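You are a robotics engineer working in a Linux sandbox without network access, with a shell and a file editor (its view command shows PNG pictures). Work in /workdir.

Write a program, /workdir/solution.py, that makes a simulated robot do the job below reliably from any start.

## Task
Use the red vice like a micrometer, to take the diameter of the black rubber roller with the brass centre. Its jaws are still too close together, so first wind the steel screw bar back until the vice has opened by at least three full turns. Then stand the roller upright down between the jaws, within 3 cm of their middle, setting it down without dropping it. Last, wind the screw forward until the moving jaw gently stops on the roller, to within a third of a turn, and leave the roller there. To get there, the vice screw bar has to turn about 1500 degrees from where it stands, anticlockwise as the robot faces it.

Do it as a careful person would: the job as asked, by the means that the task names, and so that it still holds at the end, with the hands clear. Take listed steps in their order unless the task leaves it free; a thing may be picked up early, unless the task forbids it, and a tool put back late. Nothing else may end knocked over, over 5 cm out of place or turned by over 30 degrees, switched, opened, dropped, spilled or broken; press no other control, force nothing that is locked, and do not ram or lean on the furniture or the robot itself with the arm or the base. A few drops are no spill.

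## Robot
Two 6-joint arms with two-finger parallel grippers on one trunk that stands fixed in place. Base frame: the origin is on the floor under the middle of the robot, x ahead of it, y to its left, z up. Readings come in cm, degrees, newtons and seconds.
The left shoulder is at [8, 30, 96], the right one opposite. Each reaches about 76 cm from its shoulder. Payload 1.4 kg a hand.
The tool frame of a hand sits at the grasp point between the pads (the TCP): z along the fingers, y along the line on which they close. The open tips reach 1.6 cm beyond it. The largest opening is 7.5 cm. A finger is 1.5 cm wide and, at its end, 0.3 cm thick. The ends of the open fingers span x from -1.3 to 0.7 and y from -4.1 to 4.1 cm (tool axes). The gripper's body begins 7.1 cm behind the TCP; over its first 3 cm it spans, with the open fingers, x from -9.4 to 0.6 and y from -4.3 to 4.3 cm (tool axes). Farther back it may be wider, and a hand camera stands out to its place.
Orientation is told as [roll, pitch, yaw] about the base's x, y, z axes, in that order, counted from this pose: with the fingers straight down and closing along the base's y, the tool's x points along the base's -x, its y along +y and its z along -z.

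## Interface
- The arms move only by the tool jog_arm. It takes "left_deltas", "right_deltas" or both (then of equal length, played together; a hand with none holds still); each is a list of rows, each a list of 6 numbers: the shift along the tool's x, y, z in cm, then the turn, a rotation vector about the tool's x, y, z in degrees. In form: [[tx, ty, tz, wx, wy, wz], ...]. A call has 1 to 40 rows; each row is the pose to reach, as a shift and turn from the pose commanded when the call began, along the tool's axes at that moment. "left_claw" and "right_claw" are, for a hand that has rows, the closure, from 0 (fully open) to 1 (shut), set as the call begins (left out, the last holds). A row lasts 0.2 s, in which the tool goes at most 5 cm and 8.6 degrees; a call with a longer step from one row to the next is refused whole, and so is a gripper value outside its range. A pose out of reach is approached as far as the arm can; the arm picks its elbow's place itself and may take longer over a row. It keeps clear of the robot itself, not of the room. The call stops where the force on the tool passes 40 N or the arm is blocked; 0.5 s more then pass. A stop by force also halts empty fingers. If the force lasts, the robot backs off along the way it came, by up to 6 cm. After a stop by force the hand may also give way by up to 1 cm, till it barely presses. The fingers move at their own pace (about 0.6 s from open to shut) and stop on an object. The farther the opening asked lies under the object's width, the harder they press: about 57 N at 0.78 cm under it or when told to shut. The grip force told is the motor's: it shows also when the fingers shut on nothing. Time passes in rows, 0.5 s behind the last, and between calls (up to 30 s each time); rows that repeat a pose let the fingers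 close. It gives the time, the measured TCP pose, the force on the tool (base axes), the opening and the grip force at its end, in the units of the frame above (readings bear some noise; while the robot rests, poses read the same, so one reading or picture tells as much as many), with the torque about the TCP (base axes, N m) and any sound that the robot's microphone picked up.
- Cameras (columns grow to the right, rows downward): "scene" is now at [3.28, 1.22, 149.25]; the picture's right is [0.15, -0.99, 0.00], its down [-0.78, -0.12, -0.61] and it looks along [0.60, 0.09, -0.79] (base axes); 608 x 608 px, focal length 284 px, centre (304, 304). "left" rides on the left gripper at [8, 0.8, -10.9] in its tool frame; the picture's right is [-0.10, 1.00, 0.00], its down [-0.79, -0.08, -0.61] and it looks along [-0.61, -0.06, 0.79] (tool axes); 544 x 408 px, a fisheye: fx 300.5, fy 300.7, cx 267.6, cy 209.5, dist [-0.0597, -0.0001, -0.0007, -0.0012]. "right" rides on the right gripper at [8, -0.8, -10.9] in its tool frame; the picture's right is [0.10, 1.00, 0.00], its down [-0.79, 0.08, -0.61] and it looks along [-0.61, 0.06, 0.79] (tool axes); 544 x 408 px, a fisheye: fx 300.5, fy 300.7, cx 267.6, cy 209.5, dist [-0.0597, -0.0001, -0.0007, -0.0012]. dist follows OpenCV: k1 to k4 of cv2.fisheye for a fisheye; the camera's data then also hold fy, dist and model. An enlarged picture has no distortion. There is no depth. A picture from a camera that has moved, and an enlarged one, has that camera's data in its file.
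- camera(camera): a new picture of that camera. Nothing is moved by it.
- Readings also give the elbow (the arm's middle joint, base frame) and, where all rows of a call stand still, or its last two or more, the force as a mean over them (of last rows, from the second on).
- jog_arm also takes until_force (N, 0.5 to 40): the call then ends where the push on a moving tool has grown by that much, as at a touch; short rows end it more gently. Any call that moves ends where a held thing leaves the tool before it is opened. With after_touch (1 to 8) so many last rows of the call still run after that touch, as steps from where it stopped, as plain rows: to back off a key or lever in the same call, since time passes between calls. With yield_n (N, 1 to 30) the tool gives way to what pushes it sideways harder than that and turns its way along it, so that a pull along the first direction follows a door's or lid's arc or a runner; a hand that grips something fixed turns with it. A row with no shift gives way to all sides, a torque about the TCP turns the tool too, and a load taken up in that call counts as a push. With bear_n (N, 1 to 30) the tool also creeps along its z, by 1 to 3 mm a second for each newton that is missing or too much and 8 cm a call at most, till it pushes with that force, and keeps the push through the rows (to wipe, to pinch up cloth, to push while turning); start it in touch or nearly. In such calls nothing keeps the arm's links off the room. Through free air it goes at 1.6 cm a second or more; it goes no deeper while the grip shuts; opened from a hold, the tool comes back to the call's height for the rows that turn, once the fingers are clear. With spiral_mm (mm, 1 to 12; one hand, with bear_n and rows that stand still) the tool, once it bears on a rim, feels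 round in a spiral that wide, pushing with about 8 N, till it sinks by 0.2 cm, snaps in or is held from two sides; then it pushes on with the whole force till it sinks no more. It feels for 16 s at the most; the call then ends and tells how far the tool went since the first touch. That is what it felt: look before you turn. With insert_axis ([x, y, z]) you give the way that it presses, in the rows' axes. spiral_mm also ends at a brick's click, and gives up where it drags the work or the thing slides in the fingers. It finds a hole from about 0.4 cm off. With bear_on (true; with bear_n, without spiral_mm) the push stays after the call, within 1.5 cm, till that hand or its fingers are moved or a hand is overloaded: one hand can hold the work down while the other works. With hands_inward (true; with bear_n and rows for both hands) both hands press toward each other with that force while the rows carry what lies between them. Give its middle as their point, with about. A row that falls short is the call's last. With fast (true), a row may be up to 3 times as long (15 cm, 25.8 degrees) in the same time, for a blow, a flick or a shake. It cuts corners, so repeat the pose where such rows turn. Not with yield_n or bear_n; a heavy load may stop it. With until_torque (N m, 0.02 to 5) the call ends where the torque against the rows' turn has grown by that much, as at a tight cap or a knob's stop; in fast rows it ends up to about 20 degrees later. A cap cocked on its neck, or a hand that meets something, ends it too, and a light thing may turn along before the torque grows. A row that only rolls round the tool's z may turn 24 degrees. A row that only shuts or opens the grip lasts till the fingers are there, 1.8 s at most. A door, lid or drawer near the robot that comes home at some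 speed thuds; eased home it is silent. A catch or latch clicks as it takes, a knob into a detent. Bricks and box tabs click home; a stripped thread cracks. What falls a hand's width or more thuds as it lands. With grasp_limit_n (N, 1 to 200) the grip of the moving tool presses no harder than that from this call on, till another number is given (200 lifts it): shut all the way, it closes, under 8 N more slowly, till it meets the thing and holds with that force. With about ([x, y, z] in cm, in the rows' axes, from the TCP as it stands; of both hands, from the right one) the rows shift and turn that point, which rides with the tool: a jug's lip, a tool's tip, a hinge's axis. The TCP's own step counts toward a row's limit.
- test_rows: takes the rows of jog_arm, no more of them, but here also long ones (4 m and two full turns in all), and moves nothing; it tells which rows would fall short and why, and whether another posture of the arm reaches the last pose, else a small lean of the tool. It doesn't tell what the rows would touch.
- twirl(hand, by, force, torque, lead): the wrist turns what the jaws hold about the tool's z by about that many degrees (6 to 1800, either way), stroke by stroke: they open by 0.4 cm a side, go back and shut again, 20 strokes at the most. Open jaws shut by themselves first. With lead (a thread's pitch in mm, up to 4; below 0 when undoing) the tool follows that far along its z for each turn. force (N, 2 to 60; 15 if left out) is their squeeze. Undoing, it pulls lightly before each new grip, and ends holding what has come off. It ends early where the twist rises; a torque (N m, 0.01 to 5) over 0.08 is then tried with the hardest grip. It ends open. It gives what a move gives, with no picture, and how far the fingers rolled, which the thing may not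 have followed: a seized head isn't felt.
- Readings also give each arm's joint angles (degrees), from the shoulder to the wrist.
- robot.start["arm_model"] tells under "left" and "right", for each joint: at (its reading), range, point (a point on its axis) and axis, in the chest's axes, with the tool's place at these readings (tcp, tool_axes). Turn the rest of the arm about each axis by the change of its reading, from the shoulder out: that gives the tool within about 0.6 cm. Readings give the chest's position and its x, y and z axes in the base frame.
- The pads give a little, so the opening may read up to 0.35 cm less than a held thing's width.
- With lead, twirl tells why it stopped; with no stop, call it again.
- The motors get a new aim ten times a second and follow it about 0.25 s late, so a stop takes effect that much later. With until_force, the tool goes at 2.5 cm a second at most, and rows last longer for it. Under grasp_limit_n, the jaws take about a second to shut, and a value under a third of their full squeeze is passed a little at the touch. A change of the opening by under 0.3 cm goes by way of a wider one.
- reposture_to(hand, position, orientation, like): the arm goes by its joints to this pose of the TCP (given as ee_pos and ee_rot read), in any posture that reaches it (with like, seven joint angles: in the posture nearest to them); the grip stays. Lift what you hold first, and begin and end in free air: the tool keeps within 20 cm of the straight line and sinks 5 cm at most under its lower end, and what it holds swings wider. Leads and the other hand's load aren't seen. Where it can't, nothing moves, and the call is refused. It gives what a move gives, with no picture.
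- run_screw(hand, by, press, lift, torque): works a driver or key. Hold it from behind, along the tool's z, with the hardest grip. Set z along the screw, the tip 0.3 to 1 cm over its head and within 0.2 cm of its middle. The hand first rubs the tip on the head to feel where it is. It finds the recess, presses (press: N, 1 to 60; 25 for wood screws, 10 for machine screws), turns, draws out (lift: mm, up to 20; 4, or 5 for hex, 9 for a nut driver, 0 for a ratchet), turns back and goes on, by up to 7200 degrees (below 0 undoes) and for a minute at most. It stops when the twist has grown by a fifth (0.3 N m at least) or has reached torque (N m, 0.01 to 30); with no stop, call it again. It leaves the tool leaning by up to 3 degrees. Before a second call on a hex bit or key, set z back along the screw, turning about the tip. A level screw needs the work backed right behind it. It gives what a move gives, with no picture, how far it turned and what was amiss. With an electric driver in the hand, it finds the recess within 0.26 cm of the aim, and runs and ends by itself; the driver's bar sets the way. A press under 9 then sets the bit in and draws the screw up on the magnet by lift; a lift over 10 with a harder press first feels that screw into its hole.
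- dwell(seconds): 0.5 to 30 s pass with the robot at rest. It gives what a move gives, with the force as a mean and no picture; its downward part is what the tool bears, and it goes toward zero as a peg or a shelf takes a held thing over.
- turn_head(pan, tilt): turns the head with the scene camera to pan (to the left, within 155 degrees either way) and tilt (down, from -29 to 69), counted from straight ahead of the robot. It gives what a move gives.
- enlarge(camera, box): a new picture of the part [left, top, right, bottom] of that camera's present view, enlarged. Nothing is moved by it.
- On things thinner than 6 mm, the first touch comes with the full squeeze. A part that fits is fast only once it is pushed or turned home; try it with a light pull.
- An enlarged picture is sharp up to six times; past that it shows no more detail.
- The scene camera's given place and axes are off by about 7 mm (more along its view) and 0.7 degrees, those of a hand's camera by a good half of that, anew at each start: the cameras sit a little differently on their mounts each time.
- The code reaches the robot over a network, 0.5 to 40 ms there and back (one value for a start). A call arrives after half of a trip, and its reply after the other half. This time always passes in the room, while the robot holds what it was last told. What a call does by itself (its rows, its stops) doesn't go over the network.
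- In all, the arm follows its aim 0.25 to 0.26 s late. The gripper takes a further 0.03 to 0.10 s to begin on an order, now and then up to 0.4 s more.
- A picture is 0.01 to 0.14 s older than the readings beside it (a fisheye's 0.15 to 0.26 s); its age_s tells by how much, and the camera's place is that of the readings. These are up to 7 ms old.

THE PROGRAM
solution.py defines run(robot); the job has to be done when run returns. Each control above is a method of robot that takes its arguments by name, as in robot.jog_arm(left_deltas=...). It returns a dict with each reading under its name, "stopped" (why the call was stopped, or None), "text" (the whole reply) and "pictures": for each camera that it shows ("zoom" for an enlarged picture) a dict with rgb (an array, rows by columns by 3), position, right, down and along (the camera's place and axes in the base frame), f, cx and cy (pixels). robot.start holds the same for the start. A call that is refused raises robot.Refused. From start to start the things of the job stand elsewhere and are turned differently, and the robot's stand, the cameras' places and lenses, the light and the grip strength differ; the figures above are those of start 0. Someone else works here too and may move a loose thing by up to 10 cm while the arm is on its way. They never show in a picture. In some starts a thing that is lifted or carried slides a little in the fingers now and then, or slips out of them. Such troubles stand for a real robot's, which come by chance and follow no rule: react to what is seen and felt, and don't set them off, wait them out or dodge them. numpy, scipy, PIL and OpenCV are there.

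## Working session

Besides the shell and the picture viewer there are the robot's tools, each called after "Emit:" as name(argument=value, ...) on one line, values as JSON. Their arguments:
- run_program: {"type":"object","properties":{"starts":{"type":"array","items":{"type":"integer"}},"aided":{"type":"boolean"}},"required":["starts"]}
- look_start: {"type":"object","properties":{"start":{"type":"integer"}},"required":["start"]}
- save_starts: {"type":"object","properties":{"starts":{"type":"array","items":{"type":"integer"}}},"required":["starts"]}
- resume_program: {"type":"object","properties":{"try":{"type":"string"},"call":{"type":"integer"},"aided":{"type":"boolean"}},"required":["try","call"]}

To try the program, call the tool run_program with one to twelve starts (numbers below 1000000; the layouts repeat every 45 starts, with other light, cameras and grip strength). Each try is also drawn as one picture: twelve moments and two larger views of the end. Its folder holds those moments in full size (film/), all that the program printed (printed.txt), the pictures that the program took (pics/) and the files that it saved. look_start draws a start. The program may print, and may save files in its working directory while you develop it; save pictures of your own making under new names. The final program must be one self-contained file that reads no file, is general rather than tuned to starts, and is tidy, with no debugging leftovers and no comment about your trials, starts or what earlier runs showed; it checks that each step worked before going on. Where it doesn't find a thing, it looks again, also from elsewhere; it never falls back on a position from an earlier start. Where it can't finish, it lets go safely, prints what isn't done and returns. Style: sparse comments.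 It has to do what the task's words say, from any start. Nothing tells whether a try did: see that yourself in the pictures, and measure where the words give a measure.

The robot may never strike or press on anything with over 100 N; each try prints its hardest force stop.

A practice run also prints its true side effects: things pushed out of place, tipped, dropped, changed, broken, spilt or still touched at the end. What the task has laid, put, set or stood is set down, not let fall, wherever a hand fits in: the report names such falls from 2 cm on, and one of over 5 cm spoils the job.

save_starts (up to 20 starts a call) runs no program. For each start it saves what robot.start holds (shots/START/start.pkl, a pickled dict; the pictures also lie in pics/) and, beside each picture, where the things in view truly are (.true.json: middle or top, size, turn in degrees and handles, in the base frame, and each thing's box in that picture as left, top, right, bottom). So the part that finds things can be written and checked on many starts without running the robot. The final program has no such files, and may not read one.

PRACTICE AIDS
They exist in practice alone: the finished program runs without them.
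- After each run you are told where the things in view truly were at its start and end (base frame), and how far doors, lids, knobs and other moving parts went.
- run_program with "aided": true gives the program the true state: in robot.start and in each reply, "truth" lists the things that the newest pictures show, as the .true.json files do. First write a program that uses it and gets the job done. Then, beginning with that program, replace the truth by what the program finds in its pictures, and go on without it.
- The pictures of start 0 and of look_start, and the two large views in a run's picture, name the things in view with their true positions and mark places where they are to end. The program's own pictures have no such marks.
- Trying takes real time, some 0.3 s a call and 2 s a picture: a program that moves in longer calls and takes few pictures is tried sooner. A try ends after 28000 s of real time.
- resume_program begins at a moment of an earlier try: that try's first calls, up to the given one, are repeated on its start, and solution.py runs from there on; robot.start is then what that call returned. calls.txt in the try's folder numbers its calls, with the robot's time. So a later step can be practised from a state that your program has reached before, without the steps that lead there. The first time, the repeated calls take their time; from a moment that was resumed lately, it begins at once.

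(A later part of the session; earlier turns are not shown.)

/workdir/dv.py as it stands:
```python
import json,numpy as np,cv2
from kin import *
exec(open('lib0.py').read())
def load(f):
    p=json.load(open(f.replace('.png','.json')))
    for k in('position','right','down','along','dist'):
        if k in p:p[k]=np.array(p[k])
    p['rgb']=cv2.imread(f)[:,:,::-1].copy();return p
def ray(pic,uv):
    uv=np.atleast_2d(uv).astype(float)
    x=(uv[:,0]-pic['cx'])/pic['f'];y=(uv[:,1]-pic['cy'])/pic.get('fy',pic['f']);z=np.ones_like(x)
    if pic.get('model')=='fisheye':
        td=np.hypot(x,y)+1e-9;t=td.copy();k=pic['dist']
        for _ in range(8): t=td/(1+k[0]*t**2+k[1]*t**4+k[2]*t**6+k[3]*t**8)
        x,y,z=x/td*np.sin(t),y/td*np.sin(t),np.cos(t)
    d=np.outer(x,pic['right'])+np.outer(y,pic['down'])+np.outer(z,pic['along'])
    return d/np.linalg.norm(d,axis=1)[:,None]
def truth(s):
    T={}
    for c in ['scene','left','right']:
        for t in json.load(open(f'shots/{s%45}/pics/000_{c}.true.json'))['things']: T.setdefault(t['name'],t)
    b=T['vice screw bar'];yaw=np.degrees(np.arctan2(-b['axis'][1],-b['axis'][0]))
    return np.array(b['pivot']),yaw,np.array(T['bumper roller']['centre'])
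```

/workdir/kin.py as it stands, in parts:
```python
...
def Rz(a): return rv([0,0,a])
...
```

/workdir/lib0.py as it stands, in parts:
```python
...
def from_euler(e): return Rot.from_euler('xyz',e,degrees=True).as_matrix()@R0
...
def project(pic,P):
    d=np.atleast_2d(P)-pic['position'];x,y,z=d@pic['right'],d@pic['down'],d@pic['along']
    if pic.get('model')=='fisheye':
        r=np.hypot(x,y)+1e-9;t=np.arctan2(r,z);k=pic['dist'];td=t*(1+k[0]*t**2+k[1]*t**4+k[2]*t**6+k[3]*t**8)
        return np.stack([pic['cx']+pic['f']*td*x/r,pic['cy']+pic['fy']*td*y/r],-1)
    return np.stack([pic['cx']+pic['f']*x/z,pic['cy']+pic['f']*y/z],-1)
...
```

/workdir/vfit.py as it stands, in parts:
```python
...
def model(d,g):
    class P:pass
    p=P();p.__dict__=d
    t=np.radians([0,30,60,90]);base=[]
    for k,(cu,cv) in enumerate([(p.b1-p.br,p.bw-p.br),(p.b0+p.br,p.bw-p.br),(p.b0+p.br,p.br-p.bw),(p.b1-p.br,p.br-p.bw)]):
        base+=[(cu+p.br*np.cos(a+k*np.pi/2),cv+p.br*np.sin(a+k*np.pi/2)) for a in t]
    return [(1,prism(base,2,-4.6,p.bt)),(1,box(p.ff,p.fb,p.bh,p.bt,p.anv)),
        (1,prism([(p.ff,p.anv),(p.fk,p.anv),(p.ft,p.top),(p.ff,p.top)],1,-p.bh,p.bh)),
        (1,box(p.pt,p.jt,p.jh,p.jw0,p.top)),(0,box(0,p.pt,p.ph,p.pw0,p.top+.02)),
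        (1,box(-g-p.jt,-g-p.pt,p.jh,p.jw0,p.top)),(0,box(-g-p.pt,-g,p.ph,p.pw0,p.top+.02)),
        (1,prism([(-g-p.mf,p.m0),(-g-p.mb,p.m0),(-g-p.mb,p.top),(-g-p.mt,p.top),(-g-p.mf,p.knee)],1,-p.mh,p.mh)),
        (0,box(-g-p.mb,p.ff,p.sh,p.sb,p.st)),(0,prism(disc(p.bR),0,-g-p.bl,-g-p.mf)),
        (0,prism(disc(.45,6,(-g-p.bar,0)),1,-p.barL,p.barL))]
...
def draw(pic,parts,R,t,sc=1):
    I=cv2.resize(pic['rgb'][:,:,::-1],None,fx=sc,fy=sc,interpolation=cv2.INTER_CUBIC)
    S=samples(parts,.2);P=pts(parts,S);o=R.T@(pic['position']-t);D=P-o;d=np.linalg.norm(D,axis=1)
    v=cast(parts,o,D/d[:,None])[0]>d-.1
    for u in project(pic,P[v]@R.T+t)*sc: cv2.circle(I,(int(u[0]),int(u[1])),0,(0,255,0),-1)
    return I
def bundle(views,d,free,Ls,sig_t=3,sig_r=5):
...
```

View /workdir/v/a.png

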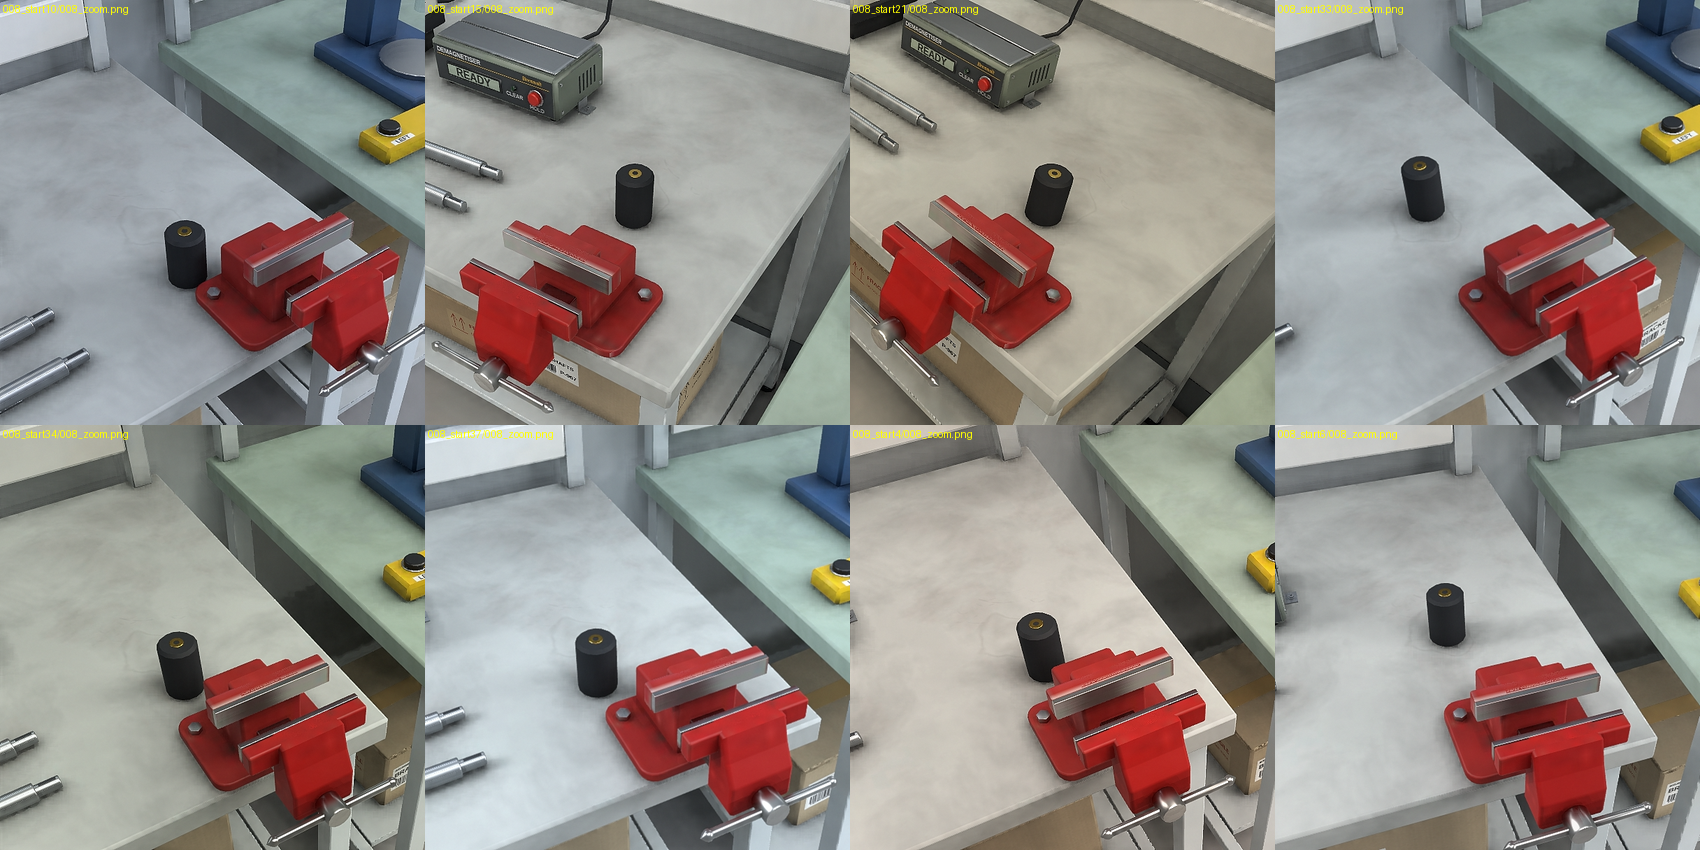

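```bash
cd /workdir; sed -i 's/prism(base,2,-4.6,p.bt)/prism(base,2,d.get("bot",-4.6),p.bt)/' vfit.py; cat > t6.py <<'E'
from vfit import *
import glob,pickle
views,d=pickle.load(open('v/ba2.pkl','rb'))
k=7/7.05
d['bot']=-4.6
d={n:v*k for n,v in d.items()}
for v in views: v['t']=v['pic']['position']+(v['t']-v['pic']['position'])*k
free=[k for k in d if k not in('bar','barL','bl','ph')]
bundle(views,d,free,[.3,.2,.2,.2,.2,.2])
print({k:round(float(v),2) for k,v in d.items()})
pickle.dump((views,d),open('v/ba3.pkl','wb'))
def tri(obs):
    A=np.zeros((3,3));b=np.zeros(3);L=[]
    for k,uv in obs:
        v=views[k];o=v['R'].T@(v['pic']['position']-v['t']);r=v['R'].T@ray(v['pic'],uv)[0];M=np.eye(3)-np.outer(r,r);A+=M;b+=M@o;L.append((M,o))
    X=np.linalg.solve(A,b);return X,[round(np.linalg.norm(M@(X-o)),2) for M,o in L]
print('boss end',tri([(0,(420,454)),(1,(131,431)),(2,(1030-608,1059-608)),(3,(1624-1216,1047-608))]))
print('tipL',tri([(0,(263,520)),(1,(22,344)),(2,(873-608,1120-608)),(3,(1468-1216,1104-608))]))
print('tipR',tri([(0,(544,368)),(1,(275,500)),(2,(1152-608,972-608)),(3,(1750-1216,962-608))]))
print('knobL',tri([(0,(275,515)),(1,(33,350)),(2,(885-608,1114-608)),(3,(1479-1216,1098-608))]))
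print('knobR',tri([(0,(535,373)),(1,(264,493)),(2,(1142-608,978-608)),(3,(1741-1216,967-608))]))
print('fp_topL',tri([(0,(122,237)),(1,(189,109)),(2,(743-608,837-608)),(3,(1346-1216,821-608))]))
print('mp_topL',tri([(0,(185,300)),(1,(120,166)),(2,(798-608,908-608)),(3,(1403-1216,891-608))]))
W=[]
for k,bx in((5,(180,30,400,200)),(9,(130,30,350,200)),(11,(150,130,390,300))):
    v=views[k];I=draw(v['pic'],model(d,4.8),v['R'],v['t'],4);W.append(cv2.resize(I[bx[1]*4:bx[3]*4,bx[0]*4:bx[2]*4],(660,510),interpolation=cv2.INTER_AREA))
cv2.imwrite('v/a.png',np.hstack(W))
E
python3 t6.py
```

```text
{'pt': 0.9, 'ph': 7.0, 'pw0': 5.64, 'top': 7.91, 'jt': 2.48, 'jh': 7.0, 'jw0': 5.25, 'bh': 3.89, 'ff': 0.97, 'ft': 3.62, 'fk': 4.13, 'anv': 2.31, 'fb': 11.12, 'b0': -0.85, 'b1': 11.79, 'bw': 8.35, 'br': 1.76, 'bt': -3.12, 'mb': 0.94, 'mf': 5.61, 'mt': 3.19, 'knee': 2.39, 'm0': -1.42, 'mh': 3.54, 'sh': 2.14, 'st': 1.57, 'sb': -1.61, 'bl': 8.74, 'bR': 1.55, 'bar': 7.4, 'barL': 8.04, 'bot': -4.3}
boss end (array([-13.31,  -0.02,   0.23]), [np.float64(0.04), np.float64(0.05), np.float64(0.04), np.float64(0.08)])
tipL (array([-12.38,   8.19,   0.46]), [np.float64(0.03), np.float64(0.16), np.float64(0.12), np.float64(0.05)])
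tipR (array([-12.32,  -8.25,   0.22]), [np.float64(0.03), np.float64(0.07), np.float64(0.06), np.float64(0.1)])
knobL (array([-12.31,   7.53,   0.31]), [np.float64(0.07), np.float64(0.12), np.float64(0.11), np.float64(0.06)])
knobR (array([-12.37,  -7.62,   0.29]), [np.float64(0.05), np.float64(0.09), np.float64(0.09), np.float64(0.11)])
fp_topL (array([0.24, 7.17, 7.85]), [np.float64(0.2), np.float64(0.05), np.float64(0.22), np.float64(0.14)])
mp_topL (array([-5.1 ,  7.04,  7.98]), [np.float64(0.11), np.float64(0.02), np.float64(0.1), np.float64(0.01)])
```

View /workdir/v/a.png

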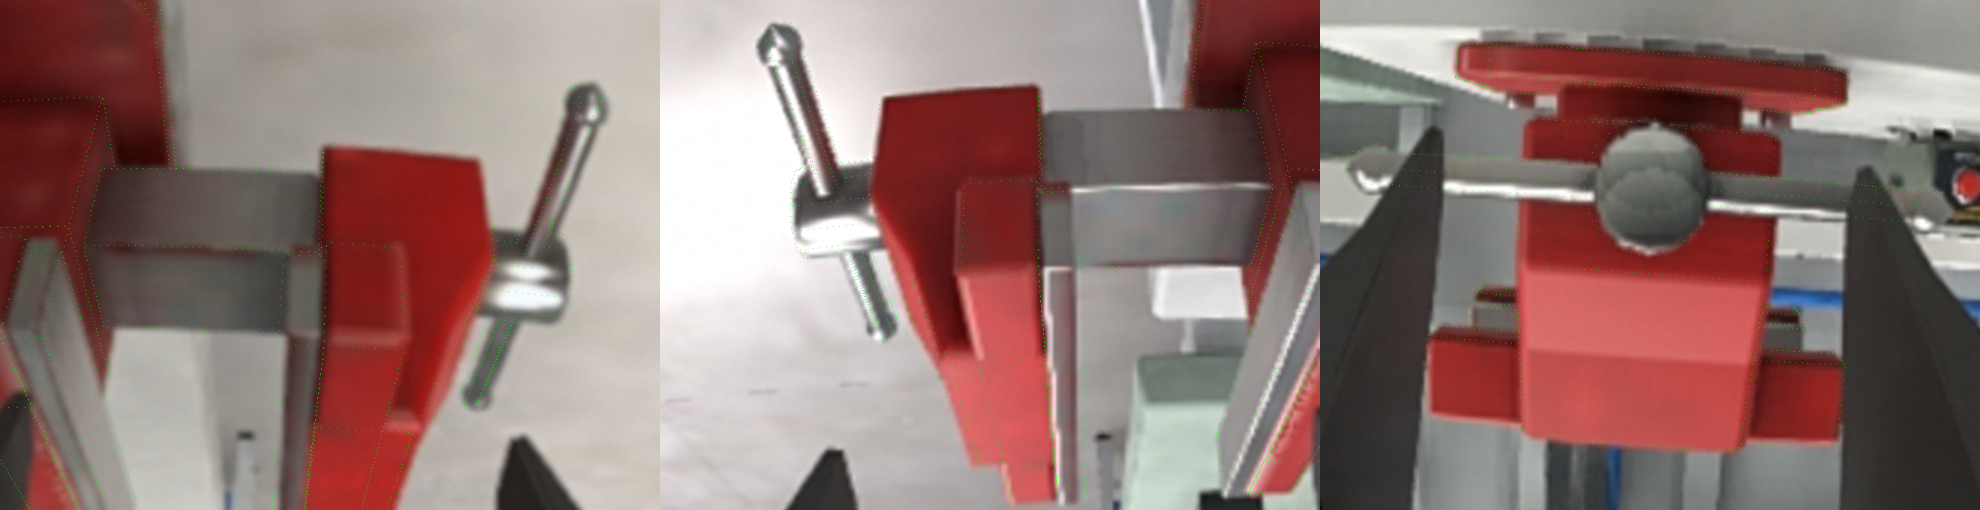

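```bash
cd /workdir; cat > t7.py <<'E'
from dv import *
import pickle
from scipy.ndimage import map_coordinates
def toolcam(d,h):
    pic=dict(d['pictures'][h]);R=from_euler(d[h+'_ee_rot']);p=np.array(d[h+'_ee_pos'])
    pic['position']=R.T@(pic['position']-p)
    for k in('right','down','along'):pic[k]=R.T@pic[k]
    return pic
res={1:[],-1:[]};W=[]
for s in range(50):
    d=pickle.load(open(f'shots/{s}/start.pkl','rb'))
    for h in('left','right'):
        pic=toolcam(d,h)
        if s<4:print(s,h,pic['position'],pic['along'],pic['right'],pic['f'],pic['cx'],pic['cy'])
        g=pic['rgb'].max(2).astype(float)
        for sg in(1,-1):
            y=sg*d[h+'_gripper_width']/2
            u=project(pic,[0,y,1.6])[0];u2=project(pic,[-.5,y+sg*.3,-1.5])[0]
            x0,y0=int(u[0])-40,int(u[1])-40;c=g[y0:y0+110,x0:x0+80]
            bg=np.median(c[:25]);m=(c<(bg+50)/2).astype(np.uint8);n,lab=cv2.connectedComponents(m)
            seed=lab[100]; 
            if not seed.any():continue
            k=np.bincount(seed[seed>0]).argmax();m=lab==k
            ys=np.where(m.any(1))[0];t=ys[0]
            if t<3 or bg<130 or m[t+40].sum()>45:continue
            row=[]
            for dy in(0,3,8,16,24,32,40):
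                xs=np.where(m[t+dy])[0];inn=xs[-1]+1 if sg<0 else xs[0];out=xs[0] if sg<0 else xs[-1]+1
                r=ray(pic,[x0+inn,y0+t+dy+.5*(dy>0)])[0];P=pic['position']+r*(y-pic['position'][1])/r[1]
                # depth-fixed coordinates: plane through nominal tip, normal = along
                Q=[]
                for uu in(inn,out):
                    r=ray(pic,[x0+uu,y0+t+dy+.5*(dy>0)])[0];nrm=np.array([np.cos(np.radians(25)),0,-np.sin(np.radians(25))])
                    Q+=list(pic['position']+r*((np.array([0,0,1.6])-pic['position'])@nrm)/(r@nrm)-[0,y,0])
                row.append(np.r_[P,Q])
            res[sg].append(row)
            if len(W)<24:W.append(cv2.resize(pic['rgb'][y0:y0+110,x0:x0+80,::-1],None,fx=2,fy=2))
for sg in res:
    a=np.array(res[sg]);print(sg,len(a));print(np.median(a,0));print(a.std(0)[[0,4]])
cv2.imwrite('v/a.png',np.vstack([np.hstack(W[:12]),np.hstack(W[12:24])]))
E
python3 t7.py
```

```text
0 left [  7.97   0.74 -10.85] [-0.61 -0.06  0.79] [-0.1  1.   0. ] 300.5 267.6 209.5
0 right [  8.    -0.72 -11.  ] [-0.61  0.06  0.79] [ 0.1  1.  -0. ] 300.5 267.6 209.5
1 left [  8.05   0.78 -10.85] [-0.61 -0.06  0.79] [-0.1  1.  -0. ] 300.5 267.6 209.5
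1 right [  7.98  -0.88 -10.98] [-0.61  0.06  0.79] [ 0.1  1.  -0. ] 300.5 267.6 209.5
2 left [  8.02   0.71 -10.89] [-0.61 -0.06  0.79] [-0.1  1.  -0. ] 300.5 267.6 209.5
2 right [  7.98  -0.72 -10.97] [-0.61  0.06  0.79] [0.1 1.  0. ] 300.5 267.6 209.5
3 left [  7.99   0.73 -10.88] [-0.61 -0.06  0.79] [-0.1  1.  -0. ] 300.5 267.6 209.5
3 right [  7.99  -0.74 -10.96] [-0.61  0.06  0.79] [ 0.1  1.  -0. ] 300.5 267.6 209.5
1 64
[[ 0.71  3.75  1.33  0.28  0.21  2.19  0.28  0.41  2.2 ]
 [ 0.35  3.75  1.75  0.18  0.08  1.99  0.19  0.55  2.01]
 [ 0.07  3.75  1.69  0.05  0.01  1.7   0.07  0.74  1.74]
 [-0.48  3.75  1.72 -0.15 -0.12  1.27 -0.13  1.    1.32]
 [-0.8   3.75  1.48 -0.34 -0.19  0.86 -0.33  1.23  0.89]
 [-1.11  3.75  1.12 -0.53 -0.2   0.45 -0.52  1.52  0.48]
 [-1.37  3.75  1.01 -0.72 -0.26  0.06 -0.71  1.74  0.08]]
[[0.89 0.01 1.11 0.16 0.4  0.35 0.16 0.4  0.35]
 [4.01 0.01 4.46 0.14 0.41 0.31 0.15 0.52 0.33]]
-1 74
[[ 0.81 -3.75  1.18  0.26 -0.3   2.16  0.26 -0.51  2.15]
 [ 0.42 -3.75  1.46  0.17 -0.15  1.97  0.17 -0.6   1.95]
 [ 0.11 -3.75  1.42  0.04 -0.05  1.69  0.04 -0.75  1.68]
 [-0.35 -3.75  1.4  -0.16  0.09  1.26 -0.16 -1.01  1.26]
 [-0.64 -3.75  1.12 -0.36  0.13  0.84 -0.36 -1.24  0.83]
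 [-0.99 -3.75  0.85 -0.55  0.18  0.43 -0.56 -1.49  0.4 ]
 [-1.25 -3.75  0.55 -0.73  0.22  0.03 -0.74 -1.74  0.  ]]
[[0.69 0.01 1.26 0.15 0.36 0.33 0.15 0.38 0.33]
 [0.83 0.01 1.26 0.14 0.32 0.29 0.15 0.41 0.32]]
```

View /workdir/v/a.png

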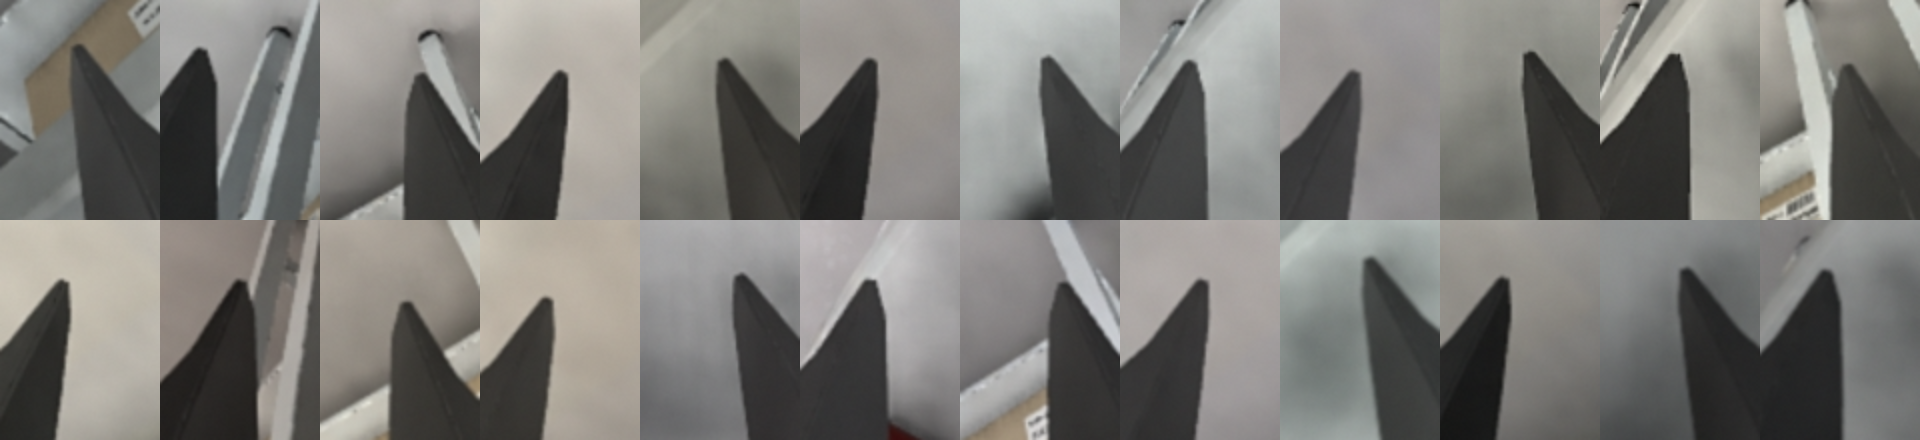

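```bash
cd /workdir; cat > t8.py <<'E'
from vfit import *
import pickle
p=load('runs/007_start5/pics/006_scene.png')
for uv in [(1362-1216,367),(1752-1216,462),(1295-1216,485)]:
    r=ray(p,uv)[0];print([p['position']+r*(z-p['position'][2])/r[2] for z in(89.3,87)])
views,d=pickle.load(open('v/ba3.pkl','rb'))
def onz(k,uv,w):
    v=views[k];o=v['R'].T@(v['pic']['position']-v['t']);r=v['R'].T@ray(v['pic'],uv)[0];return o+r*(w-o[2])/r[2]
print('bench corner',onz(2,(1130-608,843-608),-4.3),onz(2,(610-608,1078-608),-4.3),onz(2,(905-608,610-608),-4.3))
# roller in view 2
top=onz(2,(684-608,663-608),3.6);print('roller top',top,onz(0,(50,70),3.6),onz(1,(425,70),3.6))
for s in(24,0,14):
    c,yaw,r=truth(s);print(Rz(yaw).T@(r-c)-[10.45,0,0])
U=[]
for s in range(45):
    c,yaw,r=truth(s);U.append(np.r_[(Rz(yaw).T@(r-c)-[10.45,0,0])[:2],yaw,min(np.hypot(r[0]-6,r[1]-30),np.hypot(r[0]-6,r[1]+30))])
U=np.array(U);print(U.min(0),U.max(0))
a=views[2]['pic']['rgb'][20:200,20:160,::-1];b=views[7]['pic']['rgb'][30:120,330:400,::-1]
cv2.imwrite('v/a.png',np.hstack([cv2.resize(a,None,fx=4,fy=4,interpolation=cv2.INTER_CUBIC),cv2.resize(b,None,fx=8,fy=8,interpolation=cv2.INTER_CUBIC)]))
E
python3 t8.py
```

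```text
[array([15.9 , 41.74, 89.3 ]), array([16.41, 43.29, 87.  ])]
[array([ 15.71, -40.53,  89.3 ]), array([ 16.21, -42.16,  87.  ])]
[array([-7.02, 41.61, 89.3 ]), array([-7.4 , 43.15, 87.  ])]
bench corner [ -0.99 -15.45  -4.3 ] [ 0.74 16.74 -4.3 ] [ 23.94 -15.65  -4.3 ]
roller top [17.78  1.85  3.6 ] [18.95  2.52  3.6 ] [14.48  1.82  3.6 ]
[18.35  1.8  -0.7 ]
[19.6   2.33 -0.7 ]
[14.94  1.91 -0.7 ]
[ 14.65   1.7  -45.    55.71] [28.87  7.85 45.   72.67]
```

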